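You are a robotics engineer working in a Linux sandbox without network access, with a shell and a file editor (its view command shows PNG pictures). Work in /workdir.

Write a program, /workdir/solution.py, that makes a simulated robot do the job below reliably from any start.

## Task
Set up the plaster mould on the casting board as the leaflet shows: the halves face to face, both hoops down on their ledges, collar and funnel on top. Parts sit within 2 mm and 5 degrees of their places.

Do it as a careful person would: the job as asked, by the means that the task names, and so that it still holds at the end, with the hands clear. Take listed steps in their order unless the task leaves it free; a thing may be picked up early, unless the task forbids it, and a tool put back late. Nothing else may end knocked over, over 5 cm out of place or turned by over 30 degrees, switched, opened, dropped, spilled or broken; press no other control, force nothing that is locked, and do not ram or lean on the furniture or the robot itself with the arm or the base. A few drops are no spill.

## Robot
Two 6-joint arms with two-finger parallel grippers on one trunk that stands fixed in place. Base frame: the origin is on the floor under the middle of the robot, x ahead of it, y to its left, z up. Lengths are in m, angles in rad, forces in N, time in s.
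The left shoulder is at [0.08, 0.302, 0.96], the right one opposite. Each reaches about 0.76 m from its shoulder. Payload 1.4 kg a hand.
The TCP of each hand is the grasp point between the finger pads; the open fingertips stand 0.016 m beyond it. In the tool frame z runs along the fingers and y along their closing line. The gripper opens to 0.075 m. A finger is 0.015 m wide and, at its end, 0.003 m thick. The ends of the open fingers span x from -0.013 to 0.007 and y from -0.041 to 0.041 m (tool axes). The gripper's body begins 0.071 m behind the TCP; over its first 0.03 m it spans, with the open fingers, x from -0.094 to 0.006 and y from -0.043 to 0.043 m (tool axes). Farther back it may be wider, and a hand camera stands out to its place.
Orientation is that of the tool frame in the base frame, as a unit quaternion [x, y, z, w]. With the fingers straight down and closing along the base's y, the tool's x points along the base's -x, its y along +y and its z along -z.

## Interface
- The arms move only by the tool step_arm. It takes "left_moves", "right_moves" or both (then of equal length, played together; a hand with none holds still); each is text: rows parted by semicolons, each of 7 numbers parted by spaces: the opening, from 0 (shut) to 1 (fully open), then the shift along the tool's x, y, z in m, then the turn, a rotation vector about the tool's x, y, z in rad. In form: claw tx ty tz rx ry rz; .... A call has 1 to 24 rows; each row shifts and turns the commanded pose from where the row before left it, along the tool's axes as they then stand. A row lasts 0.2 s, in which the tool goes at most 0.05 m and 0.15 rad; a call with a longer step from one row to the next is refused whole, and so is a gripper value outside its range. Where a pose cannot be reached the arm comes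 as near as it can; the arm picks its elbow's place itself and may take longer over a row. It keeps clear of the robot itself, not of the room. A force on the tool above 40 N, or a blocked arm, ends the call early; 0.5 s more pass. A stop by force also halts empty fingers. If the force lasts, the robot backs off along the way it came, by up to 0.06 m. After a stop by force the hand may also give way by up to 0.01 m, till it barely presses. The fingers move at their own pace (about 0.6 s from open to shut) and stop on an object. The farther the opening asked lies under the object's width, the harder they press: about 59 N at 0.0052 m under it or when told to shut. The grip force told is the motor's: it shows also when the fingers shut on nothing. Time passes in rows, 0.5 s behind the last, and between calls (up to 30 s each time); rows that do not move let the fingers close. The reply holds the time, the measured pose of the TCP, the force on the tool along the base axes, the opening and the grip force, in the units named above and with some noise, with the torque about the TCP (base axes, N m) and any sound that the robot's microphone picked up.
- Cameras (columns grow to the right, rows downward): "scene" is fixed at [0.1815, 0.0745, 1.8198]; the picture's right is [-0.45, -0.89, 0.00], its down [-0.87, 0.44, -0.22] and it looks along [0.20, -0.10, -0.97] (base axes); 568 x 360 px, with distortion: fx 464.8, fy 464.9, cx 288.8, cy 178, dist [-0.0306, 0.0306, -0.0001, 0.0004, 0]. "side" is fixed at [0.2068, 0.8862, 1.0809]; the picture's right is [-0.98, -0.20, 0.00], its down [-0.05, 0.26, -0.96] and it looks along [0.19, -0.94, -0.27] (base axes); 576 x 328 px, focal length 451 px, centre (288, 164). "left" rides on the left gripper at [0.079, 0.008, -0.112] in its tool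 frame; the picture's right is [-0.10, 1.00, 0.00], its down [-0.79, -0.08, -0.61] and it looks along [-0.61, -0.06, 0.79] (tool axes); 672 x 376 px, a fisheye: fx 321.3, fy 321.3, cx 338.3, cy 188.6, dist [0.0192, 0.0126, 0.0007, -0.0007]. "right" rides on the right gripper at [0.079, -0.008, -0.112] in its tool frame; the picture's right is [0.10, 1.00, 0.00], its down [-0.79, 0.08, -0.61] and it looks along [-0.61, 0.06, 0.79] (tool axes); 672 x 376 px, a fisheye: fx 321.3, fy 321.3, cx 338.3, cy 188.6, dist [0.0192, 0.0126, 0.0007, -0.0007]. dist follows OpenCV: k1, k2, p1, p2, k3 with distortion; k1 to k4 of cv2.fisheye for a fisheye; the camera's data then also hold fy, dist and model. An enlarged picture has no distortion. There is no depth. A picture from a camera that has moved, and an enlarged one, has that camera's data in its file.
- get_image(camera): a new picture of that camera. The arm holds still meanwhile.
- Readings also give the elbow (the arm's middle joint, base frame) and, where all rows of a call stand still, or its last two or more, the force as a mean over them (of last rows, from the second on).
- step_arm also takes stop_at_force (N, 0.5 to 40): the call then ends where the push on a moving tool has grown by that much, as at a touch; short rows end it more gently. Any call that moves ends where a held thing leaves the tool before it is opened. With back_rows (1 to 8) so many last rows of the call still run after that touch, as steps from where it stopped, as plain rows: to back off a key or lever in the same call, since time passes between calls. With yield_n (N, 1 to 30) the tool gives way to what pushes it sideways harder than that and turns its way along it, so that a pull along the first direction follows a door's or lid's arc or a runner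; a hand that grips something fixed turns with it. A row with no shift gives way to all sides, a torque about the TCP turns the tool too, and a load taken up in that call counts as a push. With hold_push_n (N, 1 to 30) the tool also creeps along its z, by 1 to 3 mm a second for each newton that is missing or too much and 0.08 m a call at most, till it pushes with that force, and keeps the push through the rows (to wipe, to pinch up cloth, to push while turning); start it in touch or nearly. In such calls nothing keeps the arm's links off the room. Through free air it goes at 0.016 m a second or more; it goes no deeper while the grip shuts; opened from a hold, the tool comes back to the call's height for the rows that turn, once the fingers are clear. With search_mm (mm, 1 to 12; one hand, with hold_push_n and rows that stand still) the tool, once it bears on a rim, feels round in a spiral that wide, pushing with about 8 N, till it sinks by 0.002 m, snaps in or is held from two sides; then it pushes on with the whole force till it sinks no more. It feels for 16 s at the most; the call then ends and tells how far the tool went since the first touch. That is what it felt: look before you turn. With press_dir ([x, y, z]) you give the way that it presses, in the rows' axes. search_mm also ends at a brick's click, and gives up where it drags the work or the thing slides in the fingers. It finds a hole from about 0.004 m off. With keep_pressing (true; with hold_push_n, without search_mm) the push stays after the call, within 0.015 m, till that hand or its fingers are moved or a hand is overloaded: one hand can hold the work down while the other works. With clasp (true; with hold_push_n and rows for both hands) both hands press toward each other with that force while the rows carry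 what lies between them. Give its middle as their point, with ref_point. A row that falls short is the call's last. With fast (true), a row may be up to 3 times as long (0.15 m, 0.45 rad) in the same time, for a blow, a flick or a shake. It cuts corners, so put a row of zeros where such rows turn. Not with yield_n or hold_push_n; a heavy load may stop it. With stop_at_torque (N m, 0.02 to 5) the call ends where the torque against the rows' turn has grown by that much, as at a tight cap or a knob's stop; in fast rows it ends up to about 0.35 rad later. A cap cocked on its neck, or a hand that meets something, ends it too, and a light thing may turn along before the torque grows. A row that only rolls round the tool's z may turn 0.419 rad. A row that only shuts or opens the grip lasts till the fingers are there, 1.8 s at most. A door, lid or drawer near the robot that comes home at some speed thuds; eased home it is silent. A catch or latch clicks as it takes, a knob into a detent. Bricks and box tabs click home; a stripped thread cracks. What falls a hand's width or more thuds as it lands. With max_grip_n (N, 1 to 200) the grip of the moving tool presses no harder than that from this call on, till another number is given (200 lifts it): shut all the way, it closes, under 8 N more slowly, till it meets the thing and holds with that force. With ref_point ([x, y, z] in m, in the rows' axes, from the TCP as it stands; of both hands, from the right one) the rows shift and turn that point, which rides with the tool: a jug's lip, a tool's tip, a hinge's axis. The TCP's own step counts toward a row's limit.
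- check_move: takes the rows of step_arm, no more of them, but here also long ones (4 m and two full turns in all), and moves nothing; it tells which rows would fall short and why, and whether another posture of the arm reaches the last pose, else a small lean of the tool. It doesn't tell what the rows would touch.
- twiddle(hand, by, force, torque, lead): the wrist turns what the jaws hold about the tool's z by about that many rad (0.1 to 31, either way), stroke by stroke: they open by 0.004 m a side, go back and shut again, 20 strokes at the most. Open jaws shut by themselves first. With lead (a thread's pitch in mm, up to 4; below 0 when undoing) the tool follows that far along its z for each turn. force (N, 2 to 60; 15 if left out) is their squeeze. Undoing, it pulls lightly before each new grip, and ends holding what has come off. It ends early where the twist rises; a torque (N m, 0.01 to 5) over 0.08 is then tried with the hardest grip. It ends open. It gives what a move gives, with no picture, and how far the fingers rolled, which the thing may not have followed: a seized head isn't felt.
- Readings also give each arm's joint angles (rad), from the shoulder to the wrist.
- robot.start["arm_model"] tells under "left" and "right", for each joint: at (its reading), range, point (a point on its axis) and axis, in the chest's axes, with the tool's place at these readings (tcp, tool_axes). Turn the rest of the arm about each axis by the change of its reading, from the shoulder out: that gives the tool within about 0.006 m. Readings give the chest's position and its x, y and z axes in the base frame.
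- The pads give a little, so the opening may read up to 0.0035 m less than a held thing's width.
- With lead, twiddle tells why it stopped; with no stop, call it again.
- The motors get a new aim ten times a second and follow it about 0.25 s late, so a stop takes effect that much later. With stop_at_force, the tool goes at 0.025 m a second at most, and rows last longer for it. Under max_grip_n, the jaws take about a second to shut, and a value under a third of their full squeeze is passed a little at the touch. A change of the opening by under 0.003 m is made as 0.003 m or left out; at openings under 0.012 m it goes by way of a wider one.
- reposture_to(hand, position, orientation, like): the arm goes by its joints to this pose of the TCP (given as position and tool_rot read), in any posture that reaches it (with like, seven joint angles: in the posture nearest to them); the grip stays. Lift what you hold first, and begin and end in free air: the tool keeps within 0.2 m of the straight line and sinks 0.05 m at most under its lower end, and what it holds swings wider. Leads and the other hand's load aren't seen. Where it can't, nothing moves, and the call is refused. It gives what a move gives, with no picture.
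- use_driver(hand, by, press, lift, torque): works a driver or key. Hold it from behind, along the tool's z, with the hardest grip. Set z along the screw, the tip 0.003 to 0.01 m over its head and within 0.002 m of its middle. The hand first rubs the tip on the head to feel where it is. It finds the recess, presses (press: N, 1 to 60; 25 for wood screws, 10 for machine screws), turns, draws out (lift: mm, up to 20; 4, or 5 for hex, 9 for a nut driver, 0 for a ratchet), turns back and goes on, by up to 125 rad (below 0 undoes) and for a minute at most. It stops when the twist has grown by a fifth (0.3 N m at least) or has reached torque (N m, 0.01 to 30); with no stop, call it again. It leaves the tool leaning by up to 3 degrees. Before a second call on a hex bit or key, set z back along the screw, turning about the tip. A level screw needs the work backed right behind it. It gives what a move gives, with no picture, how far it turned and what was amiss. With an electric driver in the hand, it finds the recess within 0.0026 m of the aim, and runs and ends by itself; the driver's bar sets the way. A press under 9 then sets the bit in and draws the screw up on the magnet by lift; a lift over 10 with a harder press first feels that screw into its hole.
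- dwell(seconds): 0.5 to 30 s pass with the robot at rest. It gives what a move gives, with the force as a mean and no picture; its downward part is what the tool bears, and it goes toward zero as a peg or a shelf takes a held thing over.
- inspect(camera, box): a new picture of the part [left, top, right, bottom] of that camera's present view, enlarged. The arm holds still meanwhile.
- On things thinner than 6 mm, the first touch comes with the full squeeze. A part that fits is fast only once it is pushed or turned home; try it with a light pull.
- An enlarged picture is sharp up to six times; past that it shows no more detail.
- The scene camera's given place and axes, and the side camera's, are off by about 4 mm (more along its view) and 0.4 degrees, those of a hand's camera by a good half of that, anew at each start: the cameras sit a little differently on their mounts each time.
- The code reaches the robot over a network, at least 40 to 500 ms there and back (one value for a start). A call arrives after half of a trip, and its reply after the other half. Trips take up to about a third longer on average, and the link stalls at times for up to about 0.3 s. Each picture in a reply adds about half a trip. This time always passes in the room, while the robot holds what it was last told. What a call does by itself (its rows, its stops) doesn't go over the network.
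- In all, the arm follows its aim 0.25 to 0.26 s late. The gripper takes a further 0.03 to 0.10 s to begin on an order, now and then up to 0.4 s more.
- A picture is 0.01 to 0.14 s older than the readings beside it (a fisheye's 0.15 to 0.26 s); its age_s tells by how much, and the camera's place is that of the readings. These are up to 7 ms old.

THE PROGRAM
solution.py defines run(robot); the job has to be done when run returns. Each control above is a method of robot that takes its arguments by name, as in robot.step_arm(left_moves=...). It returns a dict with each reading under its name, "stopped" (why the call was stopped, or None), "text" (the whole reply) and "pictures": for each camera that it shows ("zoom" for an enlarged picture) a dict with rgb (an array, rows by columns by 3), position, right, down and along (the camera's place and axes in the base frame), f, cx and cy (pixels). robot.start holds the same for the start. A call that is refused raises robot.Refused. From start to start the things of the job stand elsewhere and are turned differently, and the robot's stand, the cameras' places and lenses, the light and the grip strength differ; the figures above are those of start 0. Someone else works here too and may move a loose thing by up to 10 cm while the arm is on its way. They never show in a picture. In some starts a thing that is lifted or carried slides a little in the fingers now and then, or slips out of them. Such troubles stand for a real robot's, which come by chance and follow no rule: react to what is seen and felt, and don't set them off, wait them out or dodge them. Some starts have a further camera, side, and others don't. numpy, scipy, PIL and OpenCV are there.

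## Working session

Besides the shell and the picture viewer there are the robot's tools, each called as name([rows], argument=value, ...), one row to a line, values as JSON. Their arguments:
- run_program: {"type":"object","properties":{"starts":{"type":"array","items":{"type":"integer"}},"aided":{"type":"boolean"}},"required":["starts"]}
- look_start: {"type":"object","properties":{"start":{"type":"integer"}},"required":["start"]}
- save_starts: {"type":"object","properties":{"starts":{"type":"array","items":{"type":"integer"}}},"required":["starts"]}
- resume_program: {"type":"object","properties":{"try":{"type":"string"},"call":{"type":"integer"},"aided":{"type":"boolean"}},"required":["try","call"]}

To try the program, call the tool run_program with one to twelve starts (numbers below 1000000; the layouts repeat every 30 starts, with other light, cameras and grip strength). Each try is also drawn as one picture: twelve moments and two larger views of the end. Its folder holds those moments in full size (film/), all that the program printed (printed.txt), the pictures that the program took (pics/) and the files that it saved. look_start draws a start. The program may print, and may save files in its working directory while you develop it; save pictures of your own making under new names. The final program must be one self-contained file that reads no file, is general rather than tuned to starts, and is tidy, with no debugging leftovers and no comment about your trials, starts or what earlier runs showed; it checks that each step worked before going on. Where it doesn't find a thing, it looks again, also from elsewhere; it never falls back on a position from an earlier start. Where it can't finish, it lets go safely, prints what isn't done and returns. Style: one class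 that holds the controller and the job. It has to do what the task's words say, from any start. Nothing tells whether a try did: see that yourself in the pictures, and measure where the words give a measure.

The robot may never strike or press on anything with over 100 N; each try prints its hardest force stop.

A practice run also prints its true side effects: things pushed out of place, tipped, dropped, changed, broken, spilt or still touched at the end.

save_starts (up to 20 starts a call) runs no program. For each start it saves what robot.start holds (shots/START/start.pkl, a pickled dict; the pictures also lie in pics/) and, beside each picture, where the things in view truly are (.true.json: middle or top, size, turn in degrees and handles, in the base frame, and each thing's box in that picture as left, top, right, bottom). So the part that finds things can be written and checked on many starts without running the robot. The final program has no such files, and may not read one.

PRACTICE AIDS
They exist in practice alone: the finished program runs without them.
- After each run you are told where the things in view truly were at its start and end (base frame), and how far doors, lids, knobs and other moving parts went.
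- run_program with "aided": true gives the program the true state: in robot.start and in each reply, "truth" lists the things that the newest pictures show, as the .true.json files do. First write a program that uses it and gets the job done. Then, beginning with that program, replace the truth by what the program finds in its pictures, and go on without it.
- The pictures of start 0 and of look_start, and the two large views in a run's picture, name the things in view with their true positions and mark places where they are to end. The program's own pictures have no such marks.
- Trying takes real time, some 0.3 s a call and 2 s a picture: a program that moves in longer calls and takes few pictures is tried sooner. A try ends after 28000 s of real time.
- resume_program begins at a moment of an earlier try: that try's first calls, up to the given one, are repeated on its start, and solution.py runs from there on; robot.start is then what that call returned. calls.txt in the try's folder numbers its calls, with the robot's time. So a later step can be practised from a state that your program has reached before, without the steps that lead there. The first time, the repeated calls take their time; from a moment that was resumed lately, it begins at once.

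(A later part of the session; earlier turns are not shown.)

run_program(starts=[158,159,160,161,162,163,164,165,166,167,168,169])

```text
start 158: the program ran to its end; ended at 593 s after 399 calls; force stops 0; side effects: none; picture: runs/052_start158/film.png
truly, at the start (base frame, m): casting board middle [0.498, 0.066, 0.763], turned -86.0 degrees; plaster mould foot middle [0.38, 0.277, 0.763], turned -72.0 degrees; plaster mould half middle [0.61, 0.074, 0.793], turned 8.0 degrees; plaster mould half middle [0.535, -0.143, 0.793], turned -158.0 degrees; blue mould hoop middle [0.487, 0.334, 0.757], turned 106.0 degrees; red mould hoop middle [0.6, 0.259, 0.757], turned -90.0 degrees; plaster mould collar middle [0.397, -0.146, 0.76], turned 178.0 degrees; yellow funnel middle [0.375, 0.075, 0.781], turned -56.0 degrees; funnel holder middle [0.375, 0.075, 0.76], turned -56.0 degrees
truly, at the end (base frame, m): casting board middle [0.498, 0.066, 0.763], turned -86.0 degrees; plaster mould foot middle [0.498, 0.065, 0.783], turned -86.0 degrees; plaster mould half middle [0.499, 0.041, 0.833], turned -86.0 degrees; plaster mould half middle [0.496, 0.089, 0.833], turned 94.0 degrees; blue mould hoop middle [0.498, 0.066, 0.815], turned 94.0 degrees; red mould hoop middle [0.498, 0.066, 0.849], turned -86.0 degrees; plaster mould collar middle [0.498, 0.066, 0.88], turned 94.0 degrees; yellow funnel middle [0.498, 0.066, 0.9], turned 29.0 degrees
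Trouble: the foot isn't where it was.
Trouble: the left arm stopped short: stopped in row 5 (left hand): the held thing left the tool; the commanded pose is now the measured one.
The mould is set up.

start 159: the program ran to its end; ended at 458 s after 312 calls; force stops 0; side effects: none; picture: runs/052_start159/film.png
truly, at the start (base frame, m): casting board middle [0.396, 0.02, 0.763], turned -1.0 degrees; plaster mould foot middle [0.383, 0.23, 0.763], turned 103.0 degrees; plaster mould half middle [0.548, -0.075, 0.793], turned 117.0 degrees; plaster mould half middle [0.477, -0.21, 0.793], turned 109.0 degrees; blue mould hoop middle [0.524, 0.178, 0.757], turned -54.0 degrees; red mould hoop middle [0.565, 0.326, 0.757], turned 44.0 degrees; plaster mould collar middle [0.365, -0.197, 0.76], turned 17.0 degrees; yellow funnel middle [0.366, -0.1, 0.781], turned -114.0 degrees; funnel holder middle [0.366, -0.1, 0.76], turned -114.0 degrees
truly, at the end (base frame, m): casting board middle [0.396, 0.02, 0.763], turned -1.0 degrees; plaster mould foot middle [0.396, 0.02, 0.783], turned 179.0 degrees; plaster mould half middle [0.371, 0.021, 0.833], turned 178.0 degrees; plaster mould half middle [0.419, 0.02, 0.833], turned -2.0 degrees; blue mould hoop middle [0.396, 0.02, 0.815], turned -2.0 degrees; red mould hoop middle [0.395, 0.02, 0.849], turned -2.0 degrees; plaster mould collar middle [0.395, 0.02, 0.88], turned -2.0 degrees; yellow funnel middle [0.395, 0.019, 0.9], turned 179.0 degrees
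The mould is set up.

start 160: the program ran to its end; ended at 671 s after 460 calls; force stops 0; side effects: none; picture: runs/052_start160/film.png
truly, at the start (base frame, m): casting board middle [0.478, 0.03, 0.763], turned -123.0 degrees; plaster mould foot middle [0.317, 0.213, 0.763], turned -147.0 degrees; plaster mould half middle [0.509, -0.159, 0.793], turned -129.0 degrees; plaster mould half middle [0.31, -0.016, 0.793], turned -32.0 degrees; blue mould hoop middle [0.424, 0.21, 0.757], turned -91.0 degrees; red mould hoop middle [0.527, 0.193, 0.757], turned 75.0 degrees; plaster mould collar middle [0.399, -0.2, 0.76], turned 176.0 degrees; yellow funnel middle [0.298, -0.12, 0.781], turned -102.0 degrees; funnel holder middle [0.298, -0.12, 0.76], turned -102.0 degrees; plaster mould leaflet middle [0.725, -0.023, 0.883], turned -90.0 degrees
truly, at the end (base frame, m): casting board middle [0.478, 0.03, 0.763], turned -123.0 degrees; plaster mould foot middle [0.478, 0.03, 0.783], turned 57.0 degrees; plaster mould half middle [0.491, 0.05, 0.833], turned 57.0 degrees; plaster mould half middle [0.464, 0.01, 0.833], turned -123.0 degrees; blue mould hoop middle [0.478, 0.03, 0.815], turned -123.0 degrees; red mould hoop middle [0.478, 0.029, 0.849], turned -123.0 degrees; plaster mould collar middle [0.477, 0.03, 0.88], turned -123.0 degrees; yellow funnel middle [0.477, 0.03, 0.9], turned -80.0 degrees
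Trouble: the right arm stopped short: stopped in row 8 (right hand): the held thing left the tool; the commanded pose is now the measured one.
Trouble: the half caught on its way down.
Trouble: the fingers didn't get down round the blue.
Trouble: the red caught on its way down.
The mould is set up.

start 161: the program ran to its end; ended at 464 s after 335 calls; force stops 0; side effects: none; picture: runs/052_start161/film.png
truly, at the start (base frame, m): casting board middle [0.427, -0.021, 0.763], turned -89.0 degrees; plaster mould foot middle [0.298, 0.027, 0.763], turned -7.0 degrees; plaster mould half middle [0.542, -0.046, 0.793], turned -1.0 degrees; plaster mould half middle [0.429, -0.2, 0.793], turned -51.0 degrees; blue mould hoop middle [0.394, 0.139, 0.757], turned 146.0 degrees; red mould hoop middle [0.519, 0.123, 0.757], turned -135.0 degrees; plaster mould collar middle [0.313, -0.254, 0.76], turned -24.0 degrees; yellow funnel middle [0.331, -0.162, 0.781], turned -104.0 degrees; funnel holder middle [0.331, -0.162, 0.76], turned -104.0 degrees; plaster mould leaflet middle [0.693, -0.096, 0.883], turned -89.0 degrees
truly, at the end (base frame, m): casting board middle [0.427, -0.021, 0.763], turned -89.0 degrees; plaster mould foot middle [0.427, -0.021, 0.783], turned 91.0 degrees; plaster mould half middle [0.427, 0.003, 0.833], turned 92.0 degrees; plaster mould half middle [0.428, -0.045, 0.833], turned -88.0 degrees; blue mould hoop middle [0.427, -0.021, 0.815], turned 92.0 degrees; red mould hoop middle [0.427, -0.021, 0.849], turned 92.0 degrees; plaster mould collar middle [0.427, -0.021, 0.88], turned 92.0 degrees; yellow funnel middle [0.427, -0.021, 0.9], turned -176.0 degrees
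Trouble: the half isn't where it was.
Trouble: the blue caught on its way down.
Trouble: the blue caught on its way down.
The mould is set up.

start 162: the program ran to its end; ended at 549 s after 399 calls; force stops 0; side effects: none; picture: runs/052_start162/film.png
truly, at the start (base frame, m): casting board middle [0.497, 0.103, 0.763], turned -68.0 degrees; plaster mould foot middle [0.427, 0.275, 0.763], turned 85.0 degrees; plaster mould half middle [0.45, -0.154, 0.793], turned -161.0 degrees; plaster mould half middle [0.615, -0.167, 0.793], turned -153.0 degrees; blue mould hoop middle [0.357, 0.123, 0.757], turned -99.0 degrees; red mould hoop middle [0.539, 0.321, 0.757], turned -129.0 degrees; plaster mould collar middle [0.47, -0.056, 0.76], turned -162.0 degrees; yellow funnel middle [0.363, -0.053, 0.781], turned -102.0 degrees; funnel holder middle [0.363, -0.053, 0.76], turned -102.0 degrees
truly, at the end (base frame, m): casting board middle [0.497, 0.103, 0.763], turned -68.0 degrees; plaster mould foot middle [0.496, 0.103, 0.783], turned 112.0 degrees; plaster mould half middle [0.506, 0.081, 0.833], turned -68.0 degrees; plaster mould half middle [0.488, 0.126, 0.833], turned 112.0 degrees; blue mould hoop middle [0.496, 0.104, 0.815], turned -68.0 degrees; red mould hoop middle [0.496, 0.104, 0.849], turned 112.0 degrees; plaster mould collar middle [0.497, 0.103, 0.88], turned 112.0 degrees; yellow funnel middle [0.497, 0.103, 0.9], turned -81.0 degrees
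Trouble: the blue didn't go home.
The mould is set up.

start 163: the program ran to its end; ended at 574 s after 389 calls; force stops 0; side effects: none; picture: runs/052_start163/film.png
truly, at the start (base frame, m): casting board middle [0.563, 0.16, 0.763], turned 91.0 degrees; plaster mould foot middle [0.381, 0.31, 0.763], turned 77.0 degrees; plaster mould half middle [0.52, -0.068, 0.793], turned -150.0 degrees; plaster mould half middle [0.624, -0.06, 0.793], turned -91.0 degrees; blue mould hoop middle [0.483, 0.32, 0.757], turned -93.0 degrees; red mould hoop middle [0.615, 0.307, 0.757], turned -79.0 degrees; plaster mould collar middle [0.417, 0.177, 0.76], turned -167.0 degrees; yellow funnel middle [0.404, 0.013, 0.781], turned -68.0 degrees; funnel holder middle [0.404, 0.013, 0.76], turned -68.0 degrees
truly, at the end (base frame, m): casting board middle [0.563, 0.16, 0.763], turned 91.0 degrees; plaster mould foot middle [0.562, 0.16, 0.783], turned 91.0 degrees; plaster mould half middle [0.562, 0.136, 0.833], turned -89.0 degrees; plaster mould half middle [0.561, 0.184, 0.833], turned 91.0 degrees; blue mould hoop middle [0.562, 0.16, 0.815], turned 91.0 degrees; red mould hoop middle [0.562, 0.161, 0.849], turned -89.0 degrees; plaster mould collar middle [0.562, 0.16, 0.88], turned 91.0 degrees; yellow funnel middle [0.562, 0.16, 0.9], turned -33.0 degrees
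The mould is set up.

start 164: the program ran to its end; ended at 482 s after 379 calls; force stops 0; side effects: none; picture: runs/052_start164/film.png
truly, at the start (base frame, m): casting board middle [0.453, 0.025, 0.763], turned 29.0 degrees; plaster mould foot middle [0.375, 0.205, 0.763], turned -37.0 degrees; plaster mould half middle [0.476, -0.141, 0.793], turned 36.0 degrees; plaster mould half middle [0.576, -0.248, 0.793], turned 135.0 degrees; blue mould hoop middle [0.294, 0.036, 0.757], turned -107.0 degrees; red mould hoop middle [0.516, 0.198, 0.757], turned -121.0 degrees; plaster mould collar middle [0.398, -0.202, 0.76], turned 91.0 degrees; yellow funnel middle [0.301, -0.205, 0.781], turned -92.0 degrees; funnel holder middle [0.301, -0.205, 0.76], turned -92.0 degrees; brass thumb nut middle [0.57, 0.517, 0.757], turned 90.0 degrees; brass thumb nut middle [0.63, 0.517, 0.757], turned 90.0 degrees
truly, at the end (base frame, m): casting board middle [0.453, 0.025, 0.763], turned 29.0 degrees; plaster mould foot middle [0.454, 0.025, 0.783], turned 29.0 degrees; plaster mould half middle [0.474, 0.037, 0.833], turned 29.0 degrees; plaster mould half middle [0.433, 0.013, 0.833], turned -151.0 degrees; blue mould hoop middle [0.453, 0.025, 0.815], turned -151.0 degrees; red mould hoop middle [0.453, 0.025, 0.849], turned -151.0 degrees; plaster mould collar middle [0.453, 0.025, 0.88], turned 29.0 degrees; yellow funnel middle [0.453, 0.025, 0.9], turned 18.0 degrees; funnel holder middle [0.301, -0.205, 0.76], turned -92.0 degrees
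Trouble: the half caught on its way down.
The mould is set up.

start 165: the program ran to its end; ended at 468 s after 323 calls; force stops 0; side effects: none; picture: runs/052_start165/film.png
truly, at the start (base frame, m): casting board middle [0.469, -0.075, 0.763], turned -159.0 degrees; plaster mould foot middle [0.337, 0.194, 0.763], turned 75.0 degrees; plaster mould half middle [0.381, -0.32, 0.793], turned -84.0 degrees; plaster mould half middle [0.319, 0.038, 0.793], turned -156.0 degrees; blue mould hoop middle [0.522, 0.079, 0.757], turned -128.0 degrees; red mould hoop middle [0.474, 0.227, 0.757], turned -57.0 degrees; plaster mould collar middle [0.474, -0.213, 0.76], turned 152.0 degrees; yellow funnel middle [0.321, -0.151, 0.781], turned -54.0 degrees; funnel holder middle [0.321, -0.151, 0.76], turned -54.0 degrees
truly, at the end (base frame, m): casting board middle [0.469, -0.075, 0.763], turned -160.0 degrees; plaster mould foot middle [0.468, -0.075, 0.783], turned -160.0 degrees; plaster mould half middle [0.491, -0.067, 0.833], turned 21.0 degrees; plaster mould half middle [0.446, -0.084, 0.833], turned -159.0 degrees; blue mould hoop middle [0.469, -0.075, 0.815], turned -159.0 degrees; red mould hoop middle [0.468, -0.075, 0.849], turned 21.0 degrees; plaster mould collar middle [0.469, -0.075, 0.88], turned -159.0 degrees; yellow funnel middle [0.469, -0.076, 0.9], turned 32.0 degrees
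The mould is set up.

start 166: the program ran to its end; ended at 510 s after 334 calls; force stops 0; side effects: none; picture: runs/052_start166/film.png
truly, at the start (base frame, m): casting board middle [0.467, 0.018, 0.763], turned 177.0 degrees; plaster mould foot middle [0.348, 0.187, 0.763], turned 44.0 degrees; plaster mould half middle [0.369, -0.268, 0.793], turned -104.0 degrees; plaster mould half middle [0.571, -0.25, 0.793], turned -156.0 degrees; blue mould hoop middle [0.483, 0.205, 0.757], turned -87.0 degrees; red mould hoop middle [0.595, 0.179, 0.757], turned 4.0 degrees; plaster mould collar middle [0.46, -0.249, 0.76], turned -109.0 degrees; yellow funnel middle [0.435, -0.111, 0.781], turned -66.0 degrees; funnel holder middle [0.435, -0.111, 0.76], turned -66.0 degrees; brass thumb nut middle [0.62, 0.517, 0.757], turned 90.0 degrees
truly, at the end (base frame, m): casting board middle [0.467, 0.018, 0.763], turned 177.0 degrees; plaster mould foot middle [0.467, 0.018, 0.783], turned -3.0 degrees; plaster mould half middle [0.443, 0.019, 0.833], turned 176.0 degrees; plaster mould half middle [0.491, 0.016, 0.833], turned -3.0 degrees; blue mould hoop middle [0.467, 0.018, 0.815], turned -4.0 degrees; red mould hoop middle [0.467, 0.018, 0.849], turned -3.0 degrees; plaster mould collar middle [0.467, 0.018, 0.88], turned 177.0 degrees; yellow funnel middle [0.467, 0.018, 0.9], turned -55.0 degrees
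The mould is set up.

start 167: the program ran to its end; ended at 526 s after 307 calls; force stops 0; side effects: none; picture: runs/052_start167/film.png
truly, at the start (base frame, m): casting board middle [0.375, 0.049, 0.763], turned -109.0 degrees; plaster mould foot middle [0.277, 0.257, 0.763], turned -97.0 degrees; plaster mould half middle [0.482, -0.091, 0.793], turned -167.0 degrees; plaster mould half middle [0.381, -0.172, 0.793], turned -80.0 degrees; blue mould hoop middle [0.367, 0.23, 0.757], turned -86.0 degrees; red mould hoop middle [0.482, 0.314, 0.757], turned -164.0 degrees; plaster mould collar middle [0.25, -0.009, 0.76], turned -87.0 degrees; yellow funnel middle [0.277, -0.12, 0.781], turned -78.0 degrees; funnel holder middle [0.277, -0.12, 0.76], turned -78.0 degrees; plaster mould leaflet middle [0.704, 0.062, 0.883], turned -75.0 degrees
truly, at the end (base frame, m): casting board middle [0.375, 0.049, 0.763], turned -109.0 degrees; plaster mould foot middle [0.374, 0.049, 0.783], turned 71.0 degrees; plaster mould half middle [0.381, 0.071, 0.833], turned 72.0 degrees; plaster mould half middle [0.366, 0.026, 0.833], turned -108.0 degrees; blue mould hoop middle [0.374, 0.048, 0.815], turned -108.0 degrees; red mould hoop middle [0.374, 0.049, 0.849], turned 72.0 degrees; plaster mould collar middle [0.374, 0.048, 0.88], turned -108.0 degrees; yellow funnel middle [0.374, 0.048, 0.9], turned -45.0 degrees; brass thumb nut middle [0.52, 0.567, 0.757], turned 90.0 degrees
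The mould is set up.

start 168: the program ran to its end; ended at 1015 s after 656 calls; force stops 0; side effects: none; picture: runs/052_start168/film.png
truly, at the start (base frame, m): casting board middle [0.606, 0.14, 0.763], turned -70.0 degrees; plaster mould foot middle [0.517, 0.457, 0.763], turned -73.0 degrees; plaster mould half middle [0.468, 0.094, 0.793], turned -179.0 degrees; plaster mould half middle [0.566, -0.004, 0.793], turned -19.0 degrees; blue mould hoop middle [0.583, 0.331, 0.757], turned -93.0 degrees; red mould hoop middle [0.425, 0.239, 0.757], turned 99.0 degrees; plaster mould collar middle [0.476, -0.127, 0.76], turned 131.0 degrees; yellow funnel middle [0.418, 0.001, 0.781], turned -64.0 degrees; funnel holder middle [0.418, 0.001, 0.76], turned -64.0 degrees
truly, at the end (base frame, m): casting board middle [0.605, 0.141, 0.763], turned -70.0 degrees; plaster mould foot middle [0.604, 0.141, 0.783], turned -70.0 degrees; plaster mould half middle [0.596, 0.163, 0.833], turned 110.0 degrees; plaster mould half middle [0.612, 0.118, 0.833], turned -70.0 degrees; blue mould hoop middle [0.604, 0.141, 0.815], turned 110.0 degrees; red mould hoop middle [0.604, 0.141, 0.849], turned 110.0 degrees; plaster mould collar middle [0.604, 0.141, 0.88], turned 109.0 degrees; yellow funnel middle [0.604, 0.141, 0.9], turned -14.0 degrees
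Trouble: the foot isn't where it was.
Trouble: the left arm stopped short: None.
Trouble: the half didn't go home.
Trouble: the half caught on its way down.
Trouble: the half caught on its way down.
Trouble: the blue caught on its way down.
Trouble: the blue caught on its way down.
Trouble: the blue caught on its way down.
The mould is set up.

start 169: the program ran to its end; ended at 446 s after 327 calls; force stops 0; side effects: none; picture: runs/052_start169/film.png
truly, at the start (base frame, m): casting board middle [0.383, 0.034, 0.763], turned -180.0 degrees; plaster mould foot middle [0.302, 0.183, 0.763], turned 150.0 degrees; plaster mould half middle [0.642, -0.262, 0.793], turned 55.0 degrees; plaster mould half middle [0.553, -0.179, 0.793], turned -167.0 degrees; blue mould hoop middle [0.445, 0.233, 0.757], turned 168.0 degrees; red mould hoop middle [0.571, 0.175, 0.757], turned 61.0 degrees; plaster mould collar middle [0.429, -0.212, 0.76], turned -104.0 degrees; yellow funnel middle [0.322, -0.133, 0.781], turned -106.0 degrees; funnel holder middle [0.322, -0.133, 0.76], turned -106.0 degrees
truly, at the end (base frame, m): casting board middle [0.383, 0.034, 0.763], turned -180.0 degrees; plaster mould foot middle [0.384, 0.033, 0.783], turned -180.0 degrees; plaster mould half middle [0.407, 0.033, 0.833], turned 0.0 degrees; plaster mould half middle [0.359, 0.033, 0.833], turned 180.0 degrees; blue mould hoop middle [0.383, 0.034, 0.815], turned -180.0 degrees; red mould hoop middle [0.383, 0.033, 0.849], turned 0.0 degrees; plaster mould collar middle [0.383, 0.033, 0.88], turned 180.0 degrees; yellow funnel middle [0.383, 0.033, 0.9], turned 178.0 degrees
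The mould is set up.
```

```bash
cd /workdir && ls && wc -l src/*.py && ls runs | tail -20
```

```text
armdata.pkl
build.py
cal
cal_arm.py
cal_arm2.py
cal_arm3.py
cal_ba.py
cal_fing.py
cal_fing2.py
cal_fit.py
cal_fit2.py
cal_geo.py
cal_get.py
dev.py
ed.py
exp
explib.py
kin.py
layouts.pkl
lg.sh
log.txt
mont.py
pics
replay.py
runs
shots
sm.sh
solution.py
src
start0
t_cams.py
t_clut.py
t_easel.py
t_easel2.py
t_easel3.py
t_ext.py
t_ext2.py
t_ext3.py
t_fix.py
t_fun.py
t_funcal.py
t_fv.py
t_lag.py
t_lags.py
t_lying.py
t_mc.py
t_plan.py
t_reg.py
t_show.py
t_survey.py
t_sv.py
t_tmp.py
t_tmp2.py
tmp.png
    78 src/a_base.py
    13 src/b_paints.py
   121 src/c2_search.py
   307 src/c_vision.py
    70 src/d_shapes.py
   184 src/e_arm.py
   163 src/f_kit.py
   266 src/g_motion.py
   321 src/h_sight.py
   178 src/i_plan.py
   247 src/j_job.py
   166 src/z_debug.py
  2114 total
049_start152
049_start153
049_start154
049_start155
049_start156
049_start157
050_start151
051_start151
052_start158
052_start159
052_start160
052_start161
052_start162
052_start163
052_start164
052_start165
052_start166
052_start167
052_start168
052_start169
```

```bash
cd /workdir && cat runs/052_start168/printed.txt | cut -c1-200 | head -150
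```

```text
Trouble: the foot isn't where it was.
Trouble: the left arm stopped short: None.
Trouble: the half didn't go home.
Trouble: the half caught on its way down.
Trouble: the half caught on its way down.
Trouble: the blue caught on its way down.
Trouble: the blue caught on its way down.
Trouble: the blue caught on its way down.
The mould is set up.
```

```bash
cd /workdir && cat src/a_base.py src/b_paints.py src/e_arm.py src/f_kit.py
```

```text
"""Sets up the plaster mould on its casting board: foot, both halves, blue hoop, red hoop, collar, funnel."""
from copy import copy
from itertools import chain, product
from types import SimpleNamespace as Record

import cv2
import numpy as np
from scipy.linalg import block_diag
from scipy.spatial.transform import Rotation

MM = 0.001
DEG = np.pi / 180
TABLE = 0.75
UP = np.array([0.0, 0.0, 1.0])
DOWNWARD = np.diag([-1.0, 1, -1])


# ---------------------------------------------------------------- poses

def turn(axis, angle):
    """Rotation matrices about a coordinate axis (0, 1 or 2), for one angle or an array of them."""
    angle = np.asarray(angle, float)
    i, j = (axis + 1) % 3, (axis + 2) % 3
    out = np.zeros(angle.shape + (3, 3))
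    out[..., axis, axis] = 1
    out[..., i, i] = out[..., j, j] = np.cos(angle)
    out[..., j, i] = np.sin(angle)
    out[..., i, j] = -np.sin(angle)
    return out


def pose(place=(0, 0, 0), axes=np.eye(3)):
    place, axes = np.asarray(place, float), np.asarray(axes, float)
    out = np.zeros(np.broadcast_shapes(place.shape[:-1], axes.shape[:-2]) + (4, 4))
    out[..., :3, :3], out[..., :3, 3], out[..., 3, 3] = axes, place, 1
    return out


def inverse(frame):
    return np.linalg.inv(frame)


def carry(frame, points):
    """Points given in a frame, expressed in that frame's parent."""
    return points @ np.swapaxes(frame[..., :3, :3], -1, -2) + frame[..., None, :3, 3]


def shifted(frame, by):
    out = frame.copy()
    out[..., :3, 3] += by
    return out


def nudged(frame, step):
    """A frame shifted by step[:3] and turned about its own origin by step[3:], both along the parent's axes."""
    return pose(frame[:3, 3] + step[:3], Rotation.from_rotvec(step[3:]).as_matrix() @ frame[:3, :3])


def gap(start, end):
    """The step that nudges one frame onto another."""
    return np.r_[end[:3, 3] - start[:3, 3], Rotation.from_matrix(end[:3, :3] @ start[:3, :3].T).as_rotvec()]


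def size(vector):
    return float(np.linalg.norm(vector))


def heading(frame):
    return float(np.arctan2(frame[1, 0], frame[0, 0]))


def tilt(frame):
    return float(np.arccos(np.clip(frame[2, 2], -1, 1)))


def levelled(frame, height):
    return pose([*frame[:2, 3], height], turn(2, heading(frame)))


# ---------------------------------------------------------------- how things look

COLOURS = {"table": (180, 148, 106), "board": (104, 79, 59), "cleat": (190, 160, 116), "plaster": (200, 191, 175),
           "blue": (76, 98, 143), "red": (178, 76, 62), "yellow": (170, 128, 30), "paper": (195, 186, 166),
           "finger": (55, 53, 51), "unknown": (115, 114, 104), "hollow": (112, 83, 16), "bluish": (106, 120, 139)}
PAINTS = list(COLOURS)
CREASED = [PAINTS.index(name) for name in ("plaster", "blue", "red")]
CREASE_STEP, RIM_STEP = 0.2, 0.35
TONE_SPREAD = np.array([0.3, 0.12, 0.07])
LABEL_SPREAD = np.array([0.25, 0.09, 0.06])
EDGE_SPACING = 1.5 * MM
EASEL_WIDTH, EASEL_DEPTH, EASEL_HEIGHT, CLUTTER_HEIGHT = 422, 145, 265, 100


# ---------------------------------------------------------------- the arms

SIDES = {"left": 1.0, "right": -1.0}
UPPER_ARM, FOREARM, WRIST, TCP = 0.264, (0.245, 0.0, 0.06), 0.074, (-0.044, 0.0, -0.1663)
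JOINT_AXES = (2, 1, 1, 1, 0, 2)
# The joints' range is LIMITS @ joints <= BOUNDS; the last row lets the wrist bend less when the arm is stretched.
LIMITS = np.r_[-np.eye(6), np.eye(6), [[0, 0, -0.33, 1, 0, 0]]]
BOUNDS = np.array([2.583, 1.536, -0.48, 1.536, -0.035, 2.059, 3.019, 2.059, 3.054, 1.536, 3.107, 2.059, 1.22])
PARKINGS = np.array([[swing, 0.0, 1.45, 1.45, 1.57, 0.0] for swing in (-0.9, -1.3, -1.7)])
AHEAD = np.array([0.0, 0.1, 1.75, 1.25, 1.57, 0.0])
LINK_WEIGHTS = ((1, 14.4, (0, 0, 0.132)), (2, 9.6, (0.12, 0, 0.05)),
                (3, 4.6, (0.01, 0, -0.055)), (5, 9.8, (-0.01, 0, -0.05)))
FRICTION = np.array([3.3, 4.0, 1.5, 7.0, 5.0, 5.3]) * 1e-3
FRICTION_PER_TORQUE = np.array([0, 1.1, 1.5, 0, 0, 0]) * 1e-3
SCATTER = np.array([1.0, 3.5, 5.0, 3.5, 2.5, 2.0]) * 1e-3
DROOP = np.array([0, 8, 8, 0, 0, 0]) * 1e-3
READING_SPREAD = np.array([0.12 * MM] * 3 + [0.6e-3] * 3)
PLAY = np.array([3.0, 0.7, 0.5, 0.5, 0.6, 0.6]) * 1e-3
FULL_OPENING = 75 * MM
HAND_GAZE = np.array([-0.61, 0, 0.79])

# What the pictures teach about an arm, six numbers each: joint offsets, sag per torque, play, a passing joint error,
# a nudge of the arm's base and one of the camera on its mount.
OFFSETS, PASSING, BASE, MOUNT = (slice(6 * i, 6 * i + 6) for i in (0, 3, 4, 5))
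ARM_MEAN = np.r_[np.zeros(6), np.array([0, 1, 2, 6, 3, 0]) * 1e-3, PLAY, np.zeros(10), -0.6 * DEG, np.zeros(7)]
ARM_SPREAD = np.r_[np.array([1, 1.3, 1.3, 2.5, 2.5, 2.5]) * DEG, np.array([0, 1.5, 3, 5, 4, 0]) * 1e-3, 0.4 * PLAY,
                   np.repeat([1.5e-3, 2e-3, 2.5 * MM, 0.4 * DEG, 2.5 * MM, 0.25 * DEG], 3)]


def joint_signs(hand):
    return np.array([-SIDES[hand], 1, 1, 1, SIDES[hand], SIDES[hand]])


def shoulder(hand):
    return np.array([0.06, 0.3 * SIDES[hand], 0.96])


def links(hand, joints):
    """The frames of an arm's six links and of its tool, for one set of joint angles or an array of them."""
    angles = (np.asarray(joints) - np.array([0, 0, 1, 1, 1, 0]) * np.pi / 2) * joint_signs(hand)
    places = (shoulder(hand), (0.02, 0, 0), (0, 0, UPPER_ARM), FOREARM, (0, 0, -WRIST), (0, 0, 0))
    frames = [np.eye(4)]
    for i, (place, axis) in enumerate(zip(places, JOINT_AXES)):
        frames.append(frames[-1] @ pose(place, turn(axis, angles[..., i])))
    return frames[1:] + [frames[-1] @ pose(TCP, DOWNWARD)]


def forward(hand, joints):
    return links(hand, joints)[-1]


def backward(hand, tool):
    """The joint angles for tool poses; where one is out of reach the elbow comes out straight."""
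    x, z = -tool[..., :3, 0], tool[..., :3, 2]
    wrist = tool[..., :3, 3] - TCP[0] * x + TCP[2] * z - shoulder(hand)
    swing = np.arctan2(wrist[..., 1], wrist[..., 0])
    x, z, wrist = (np.einsum("...ji,...j->i...", turn(2, swing), v) for v in (x, z, wrist))
    aside, pitch = np.arcsin(np.clip(z[1], -1, 1)), np.arctan2(-z[0], -z[2])
    out, up = wrist[0] - 0.02 + WRIST * np.sin(pitch), wrist[2] + WRIST * np.cos(pitch)
    forearm = size(FOREARM)
    bend = np.arccos(np.clip((out ** 2 + up ** 2 - UPPER_ARM ** 2 - forearm ** 2) / (2 * UPPER_ARM * forearm), -1, 1))
    lift = np.arctan2(out, up) - np.arctan2(forearm * np.sin(bend), UPPER_ARM + forearm * np.cos(bend))
    elbow = bend + np.arctan2(FOREARM[2], FOREARM[0])
    ahead, above = np.cos(pitch) * x[0] - np.sin(pitch) * x[2], np.sin(pitch) * x[0] + np.cos(pitch) * x[2]
    roll = np.arctan2(np.cos(aside) * x[1] + np.sin(aside) * above, ahead)
    angles = np.stack([swing, lift, elbow, pitch + np.pi - lift - elbow, aside, roll], -1)
    return angles * joint_signs(hand) + np.array([0, 0, 0, 0, np.pi / 2, 0])


def jacobian(hand, joints):
    """The nudge of the tool for each joint's turn, and the torque of gravity on each joint."""
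    frames = links(hand, joints)
    axes = np.array([f[:3, axis] for f, axis in zip(frames, JOINT_AXES)]) * joint_signs(hand)[:, None]
    origins = np.array([f[:3, 3] for f in frames[:6]])
    torques = np.zeros(6)
    for link, weight, centre in LINK_WEIGHTS:
        arms = carry(frames[link], np.array([centre])) - origins
        torques[:link + 1] -= weight * np.cross(axes, arms)[:link + 1, 2]
    return np.r_[np.cross(axes, frames[6][:3, 3] - origins).T, axes.T], torques


def arm_prior(hand):
    """The covariance of an arm's model: joint offsets turn the tool, but ahead of the shoulder they hardly shift it."""
    spread = np.diag(ARM_SPREAD)
    spread[BASE, OFFSETS][:3] = -jacobian(hand, AHEAD)[0][:3] * ARM_SPREAD[OFFSETS]
    return spread @ spread.T


def displaced(hand, joints, by):
    """Joint angles that shift the tool by about that much, giving up its orientation first where the reach ends."""
    goal, weights = shifted(forward(hand, joints), by), np.array([1, 1, 1, 0.08, 0.08, 0.08])
    bounds = np.maximum(BOUNDS - 0.06, LIMITS @ joints)
    for _ in range(10):
        room = bounds - LIMITS @ joints
        rates = np.r_[jacobian(hand, joints)[0] * weights[:, None], 3 * LIMITS[room < 0]]
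        miss = np.r_[gap(forward(hand, joints), goal) * weights, 3 * room[room < 0]]
        step = np.linalg.solve(rates.T @ rates + 3e-4 * np.eye(6), rates.T @ miss)
        joints = joints + step / max(size(step) / 0.4, 1)
    return joints


def parking(hand, eye):
    """The posture in which an arm waits aside: swung out only as far as it takes to clear a camera's view."""
    sights = np.linspace(eye, np.mgrid[0.25:0.7:0.05, -0.3:0.5:0.05, TABLE:TABLE + 1].reshape(3, -1).T, 40)
    corners = np.array(links(hand, PARKINGS)[1:])[..., :3, 3]
    arm = np.concatenate(np.linspace(corners[:-1], corners[1:], 6))
    hidden = (np.linalg.norm(sights[:, :, None, None] - arm, axis=-1).min((0, 2)) < 65 * MM).mean(0)
    return PARKINGS[np.argmin(hidden - 0.08 * PARKINGS[:, 0])]


def lever(offset):
    """How a nudge of a body shows at a point that lies this far from its origin."""
    out = np.eye(6)
    out[:3, 3:] = np.cross(offset, np.eye(3))
    return out


def in_parent(frame):
    """Turns nudges along a frame's axes into nudges along its parent's."""
    return np.kron(np.eye(2), frame[:3, :3])


# ---------------------------------------------------------------- the hand (mm, tool frame)

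# Sections of a finger from its tip back: z, the span along x, thickness.
FINGER = ((15.3, -6.3, 5.2, 3), (5, -12.8, 6.2, 4.8), (-10, -23.3, 6.2, 7.3),
          (-42, -46.8, 6.2, 19.5), (-62, -94, 6.2, 25))


def hand_shape(width, traced):
    """The hand as its camera sees it: either with edges to be traced, or a little larger, as a mask."""
    paint, grow = ("finger", 0) if traced else ("unknown", 1)
    solids, half = [box("unknown", -96, 10, -70, 70, -105, -61, edged=False)], width / MM / 2
    for side in (1, -1):
        rings = [ring(x0 - grow, x1 + grow, *sorted(side * (half + y) for y in (-grow / 2, thick + grow)), z + grow)
                 for z, x0, x1, thick in FINGER]
        solids += [solid(paint, *rings[i:i + 2], edged=traced and i < 3) for i in range(4)]
    form = shape(solids)
    front = form.points[:, 2] > -38 * MM
    form.points, form.tangents = form.points[front], form.tangents[front]
    return form


def hand_spheres():
    """Spheres that cover the shut hand, and the side to which each moves as it opens."""
    depths, *profile = np.array(((16, -7.5, 7.5, 3),) + FINGER[1:])[::-1].T
    spheres = []
    for z in (16, 11, 6, 1, -5, -12, -20, -30, -42, -52, -62):
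        x0, x1, thick = (np.interp(z, depths, values) for values in profile)
        for x in np.linspace(x0, max(x1, 7.5), int((x1 - x0) / (5 if z > -10 else 11)) + 2):
            spheres += [(x, side * y, z, 0, side) for side in (1, -1) for y in (0, thick)]
    for z in np.r_[-62:-42:3, -42:-20:7]:
        x0, _, thick = (np.interp(z, depths, values) for values in profile)
        spheres += [(x0, side * y, z, 3, side) for side in (1, -1) for y in np.linspace(3, thick, 4)]
    spheres += [(x, y, -80, 11, 0) for x in np.linspace(-86, -2, 7) for y in np.linspace(-42, 42, 7)]
    spheres += [(-44, 0, -120, 32, 0), (-85, 0, -110, 20, 0), (-44, 0, -240, 50, 0), (88, 0, -124, 23, 0)]
    spheres += [(x, 0, -124, 9, 0) for x in (0, 18, 36, 54)]
    spheres += [(*point, 35, 0) for point in circle(-44, 0, 55, -170, 8)]
    spheres = np.array(spheres, float)
    return Record(centres=spheres[:, :3] * MM, radii=spheres[:, 3] * MM, sides=spheres[:, 4])


HAND = hand_spheres()


def hand_points(width):
    return HAND.centres + np.multiply.outer(width, np.outer(HAND.sides, [0, 0.5, 0]))


def clearance(points, radii, bodies, enough=40 * MM):
    """For each set of spheres, the least gap to any of the bodies, up to a gap that is enough."""
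    flat = points.reshape(-1, 3)
    radii = np.broadcast_to(radii, points.shape[:-1]).ravel()
    gaps = np.full(len(flat), float(enough))
    lows, highs = (np.ascontiguousarray(flat.T + sign * (radii + enough)) for sign in (-1, 1))
    for body in bodies:
        corners = carry(body.pose, body.shape.corners)
        near = np.flatnonzero(((lows < corners.max(0)[:, None]) & (highs > corners.min(0)[:, None])).all(0))
        local = (flat[near] - body.pose[:3, 3]) @ body.pose[:3, :3]
        faces = np.min([(part.normals @ local.T - part.offsets[:, None]).max(0) for part in body.shape.solids], axis=0)
        gaps[near] = np.minimum(gaps[near], faces - radii[near])
    return gaps.reshape(points.shape[:-1]).min(-1)


# ---------------------------------------------------------------- how the parts are held and where they go

PAD_DEPTH = 8 * MM
LEANS = np.arange(-42, 61, 6) * DEG
LEVEL_LEANS = np.r_[-114:-50:12, 66, 72:130:9] * DEG
ROUND = np.arange(24) * 15 * DEG
SKEWS = np.array([-20, -14, -7, 7, 14, 20]) * DEG
TILTS = np.array([-9, -5, 5, 9]) * DEG
ALONG = (-37, -29, -20, -10, 0, 10, 20, 29, 37)


def pinches(width, offsets, heights, yaws=(0, np.pi), leans=LEANS, skews=(0,), tilts=(0,), frame=np.eye(4), cost=0.0):
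    """Grips across the y of a frame within a part, leaning about the closing line (lengths in mm).

    taking and holding are the tool's poses in the part's frame before and after the pads have squared it up, by the
    angle twist. A twisted grip reaches farther but is too unsure to seat a part with.
    """
    choices = np.meshgrid(offsets, heights, leans, yaws, skews, tilts)
    offset, height, lean, yaw, skew, slant = (choice.ravel() for choice in choices)
    axes = turn(2, yaw) @ turn(1, -lean) @ DOWNWARD
    pads = np.c_[offset, np.zeros(len(offset)), height] * MM
    twisted = turn(2, skew) @ turn(0, slant) @ axes
    taking, holding = (frame @ pose(pads - PAD_DEPTH * a[:, :, 2], a) for a in (twisted, axes))
    off_centre = ((offset - np.median(offsets)) / 25) ** 2 + (height - min(heights)) / 12
    return Record(taking=taking, holding=holding, twist=np.hypot(skew, slant), width=np.full(len(pads), width * MM),
                  opening=np.minimum(FULL_OPENING, (width + 22) * MM + np.abs(skew) * 0.04),
                  cost=cost + off_centre + (skew / (4 * DEG)) ** 2 + (slant / (2 * DEG)) ** 2)


def joined(*families):
    return Record(**{name: np.concatenate([vars(family)[name] for family in families]) for name in vars(families[0])})


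def some(grips, index):
    return Record(**{name: values[index] for name, values in vars(grips).items()})


def crosswise(x):
    return pose([x * MM, 0, 0], turn(2, np.pi / 2))


def block_grips(width, offsets):
    return joined(pinches(width, offsets, (11, 14, 17)), pinches(width, offsets[::2], (15,), skews=SKEWS, cost=8),
                  pinches(width, offsets[::2], (16, 19), skews=SKEWS, tilts=TILTS, cost=8))


def hoop_grips(length, width):
    """Grips across the whole hoop, and on the wall at either end."""
    ends = [pinches(2.85, (-12, 0, 12), (12, 14.5), frame=crosswise(side * (length - 2.85) / 2), cost=4)
            for side in (1, -1)]
    return joined(pinches(width, ALONG, (11, 13, 15)), *ends)


def half_grips():
    """Grips near the top of a half, and for one that lies on its side also grips round its middle."""
    return joined(pinches(45.8, (-13, -8, -3, 2, 7), (63, 66, 69)),
                  pinches(41.9, (-16, 16), (63, 66, 69), frame=crosswise(-3.05), cost=5),
                  pinches(51.8, (-8, -2, 4), (38,), leans=LEVEL_LEANS, cost=3),
                  pinches(45.8, (-8, -2, 4), (63,), leans=LEVEL_LEANS, cost=3),
                  pinches(44.9, (-19, 19), (45,), leans=LEVEL_LEANS, frame=crosswise(-1.55), cost=5),
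                  pinches(41.9, (-14, 14), (63,), leans=LEVEL_LEANS, frame=crosswise(-3.05), cost=5))


def funnel_grips():
    """Grips across the rim; dearer where the hand's camera would look into the mouth and not see the stem."""
    grips = joined(pinches(52.4, (0,), (42,), ROUND), pinches(52.4, (0,), (42,), ROUND, LEVEL_LEANS, cost=3))
    grips.cost += 6 * np.exp(-(np.arccos(-grips.holding[:, 2, :3] @ HAND_GAZE) / (30 * DEG)) ** 2)
    return grips


def clear_of_itself(form, grips):
    """Those grips for which the hand comes down round the part and shuts on it with the pads alone."""
    part, rooms = [Record(shape=form, pose=np.eye(4))], []
    for first in range(0, len(grips.cost), 200):
        batch = some(grips, slice(first, first + 200))
        sweep = pose(np.outer((0, 0.01, 0.025), UP)) @ batch.taking[:, None]
        opened = clearance(carry(sweep, hand_points(batch.opening)[:, None]), HAND.radii, part, 3 * MM).min(1)
        shut = clearance(carry(batch.holding, hand_points(batch.width + 5 * MM)), HAND.radii, part, 3 * MM)
        rooms.append(np.minimum(opened, shut))
    return some(grips, np.concatenate(rooms) > 2.4 * MM)


def toppled(form, axis, angle):
    """The pose over the table of a part that has tipped over by so many degrees."""
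    axes = turn(axis, angle * DEG)
    return pose(-np.r_[(axes @ form.middle)[:2], (form.corners @ axes[2]).min()], axes)


def kind_of_part(name, paint, period, weight=0.0, entry=0, rise=0, seat=(0, 0, 0), grips=None, rest=0, falls=(), sag=0):
    """period: the turn after which it looks the same; weight in N; seat: its place on what bears it; entry: the height
    over its seat at which it engages; rise: the height from which it is lowered; rest: its height over the table (mm);
    falls: the axes and angles by which it may tip over; sag: by how much it is left to sink on when it is laid down."""
    return name, Record(paint=paint, period=period, weight=weight, entry=entry * MM, rise=rise * MM, rest=rest * MM,
                        seat=np.array(seat) * MM, grips=grips and clear_of_itself(SHAPES[name], grips),
                        rests=[pose(rest * MM * UP)] + [toppled(SHAPES[name], *fall) for fall in falls],
                        releases=pose(axes=turn(1, -sag * DEG) @ turn(2, np.arange(0, 2 * np.pi - DEG, period))))


KIT = dict([
    kind_of_part("board", "board", np.pi),
    kind_of_part("foot", "plaster", np.pi, 1.8, 6, 32, (0, 0, 20.7), block_grips(58, ALONG)),
    kind_of_part("half", "plaster", 2 * np.pi, 2.4, 6, 40, (24, 0, 20), half_grips(),
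                 falls=((1, -90), (1, 95), (0, -95), (0, 95))),
    kind_of_part("blue", "blue", np.pi, 0.2, 34, 78, (0, 0, 17.8), hoop_grips(97, 59)),
    kind_of_part("red", "red", np.pi, 0.2, 28, 46, (0, 0, 52), hoop_grips(91, 53)),
    kind_of_part("collar", "plaster", np.pi, 1.2, 6, 30, (0, 0, 80), block_grips(46, ALONG[1:-1])),
    kind_of_part("funnel", "yellow", 15 * DEG, 0.2, 14, 32, (0, 0, 6), funnel_grips(),
                 rest=7, falls=((1, 62),), sag=12)])
STEPS = ("foot", "half", "half", "blue", "red", "collar", "funnel")
AFTER_HALVES = ("blue", "red", "collar")
SEARCH_ORDER = ((("board",), 0.55), (("yellow",), 0.42), (("blue", "bluish"), 0.55), (("red",), 0.55),
                (("plaster", "unknown", "bluish"), 0.6))
SEEN = 0.45
WORK_MIDDLE = np.array([0.43, 0.07])
HAND_VIEW = (150, 0, 526, 376)
LOOKOUTS = [[np.r_[first + swing, AHEAD[1:]] for swing in (0.0, 0.55, 1.1)] for first in (0.0, 0.2, -0.2)]
RELAY_COST = 10.0
MOST_MOVES, MOST_SETBACKS = 80, 24
SQUEEZE = 35.0
HOVER, VIEWING, DROP = 55 * MM, 125 * MM, 3 * MM
ASKEW = pose(axes=np.r_[[np.eye(3)], turn(0, [-0.15, 0.15]), turn(1, [-0.15, 0.15])])
SCENE_SPREAD = np.array([7 * MM, 7 * MM, 3 * MM, 0, 0, 0.5 * DEG])
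PICTURE_NOISE = np.array([0.15 * MM] * 3 + [0.12 * DEG] * 3)
MISS_WEIGHTS = np.array([1, 1, 0.4, 0.04, 0.04, 0.045])
JOINT_SETS = np.array(list(product((0, 1), repeat=6)))
TABLE_LEVEL = Record(shape=shape([box("table", 100, 1500, -1500, 1500, -100, 0, edged=False)]), pose=pose(TABLE * UP))
TRUNK = Record(shape=SHAPES["trunk"], pose=np.eye(4))
ROUTE_CHOICES = sorted(product((0, 0.07, 0.1, 0.13, 0.16, 0.2, 0.24, 0.3), (0, 0.1, 0.22)), key=sum)


def among(thing, things):
    return any(thing is other for other in things)


def yaws_of(kind, rest, step):
    """The turns about the vertical in which a part that rests in this way looks different."""
    return np.arange(0, (2 * np.pi if tilt(rest) else KIT[kind].period) - DEG, step)


def on_table(across, angle):
    return np.array([across, across, 0, 0, 0, angle])


def in_air(across, angle):
    return np.repeat([across, angle], 3)


def in_pads(along, angle):
    return np.array([along, 0, along, 0, angle, 0])


def way_in(height, beside):
    """Where a part is, in its seat's frame, at a height over it: beside another part, it curves in above the keys."""
    return np.array([max(height - 6 * MM, 0) ** 2 / 0.06 * beside, 0, height])


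def between_pads(in_hand, holding):
    """A part's pose in the hand once the pads have centred it and turned its sides flat against them."""
    pads = carry(holding, PAD_DEPTH * UP[None])[0]
    squared = nudged(in_hand @ pose(pads), np.r_[np.zeros(3), np.cross(in_hand[:3, :3] @ holding[:3, 1], [0, 1, 0])])
    return shifted(squared, [0, -squared[1, 3], 0]) @ pose(-pads)
```

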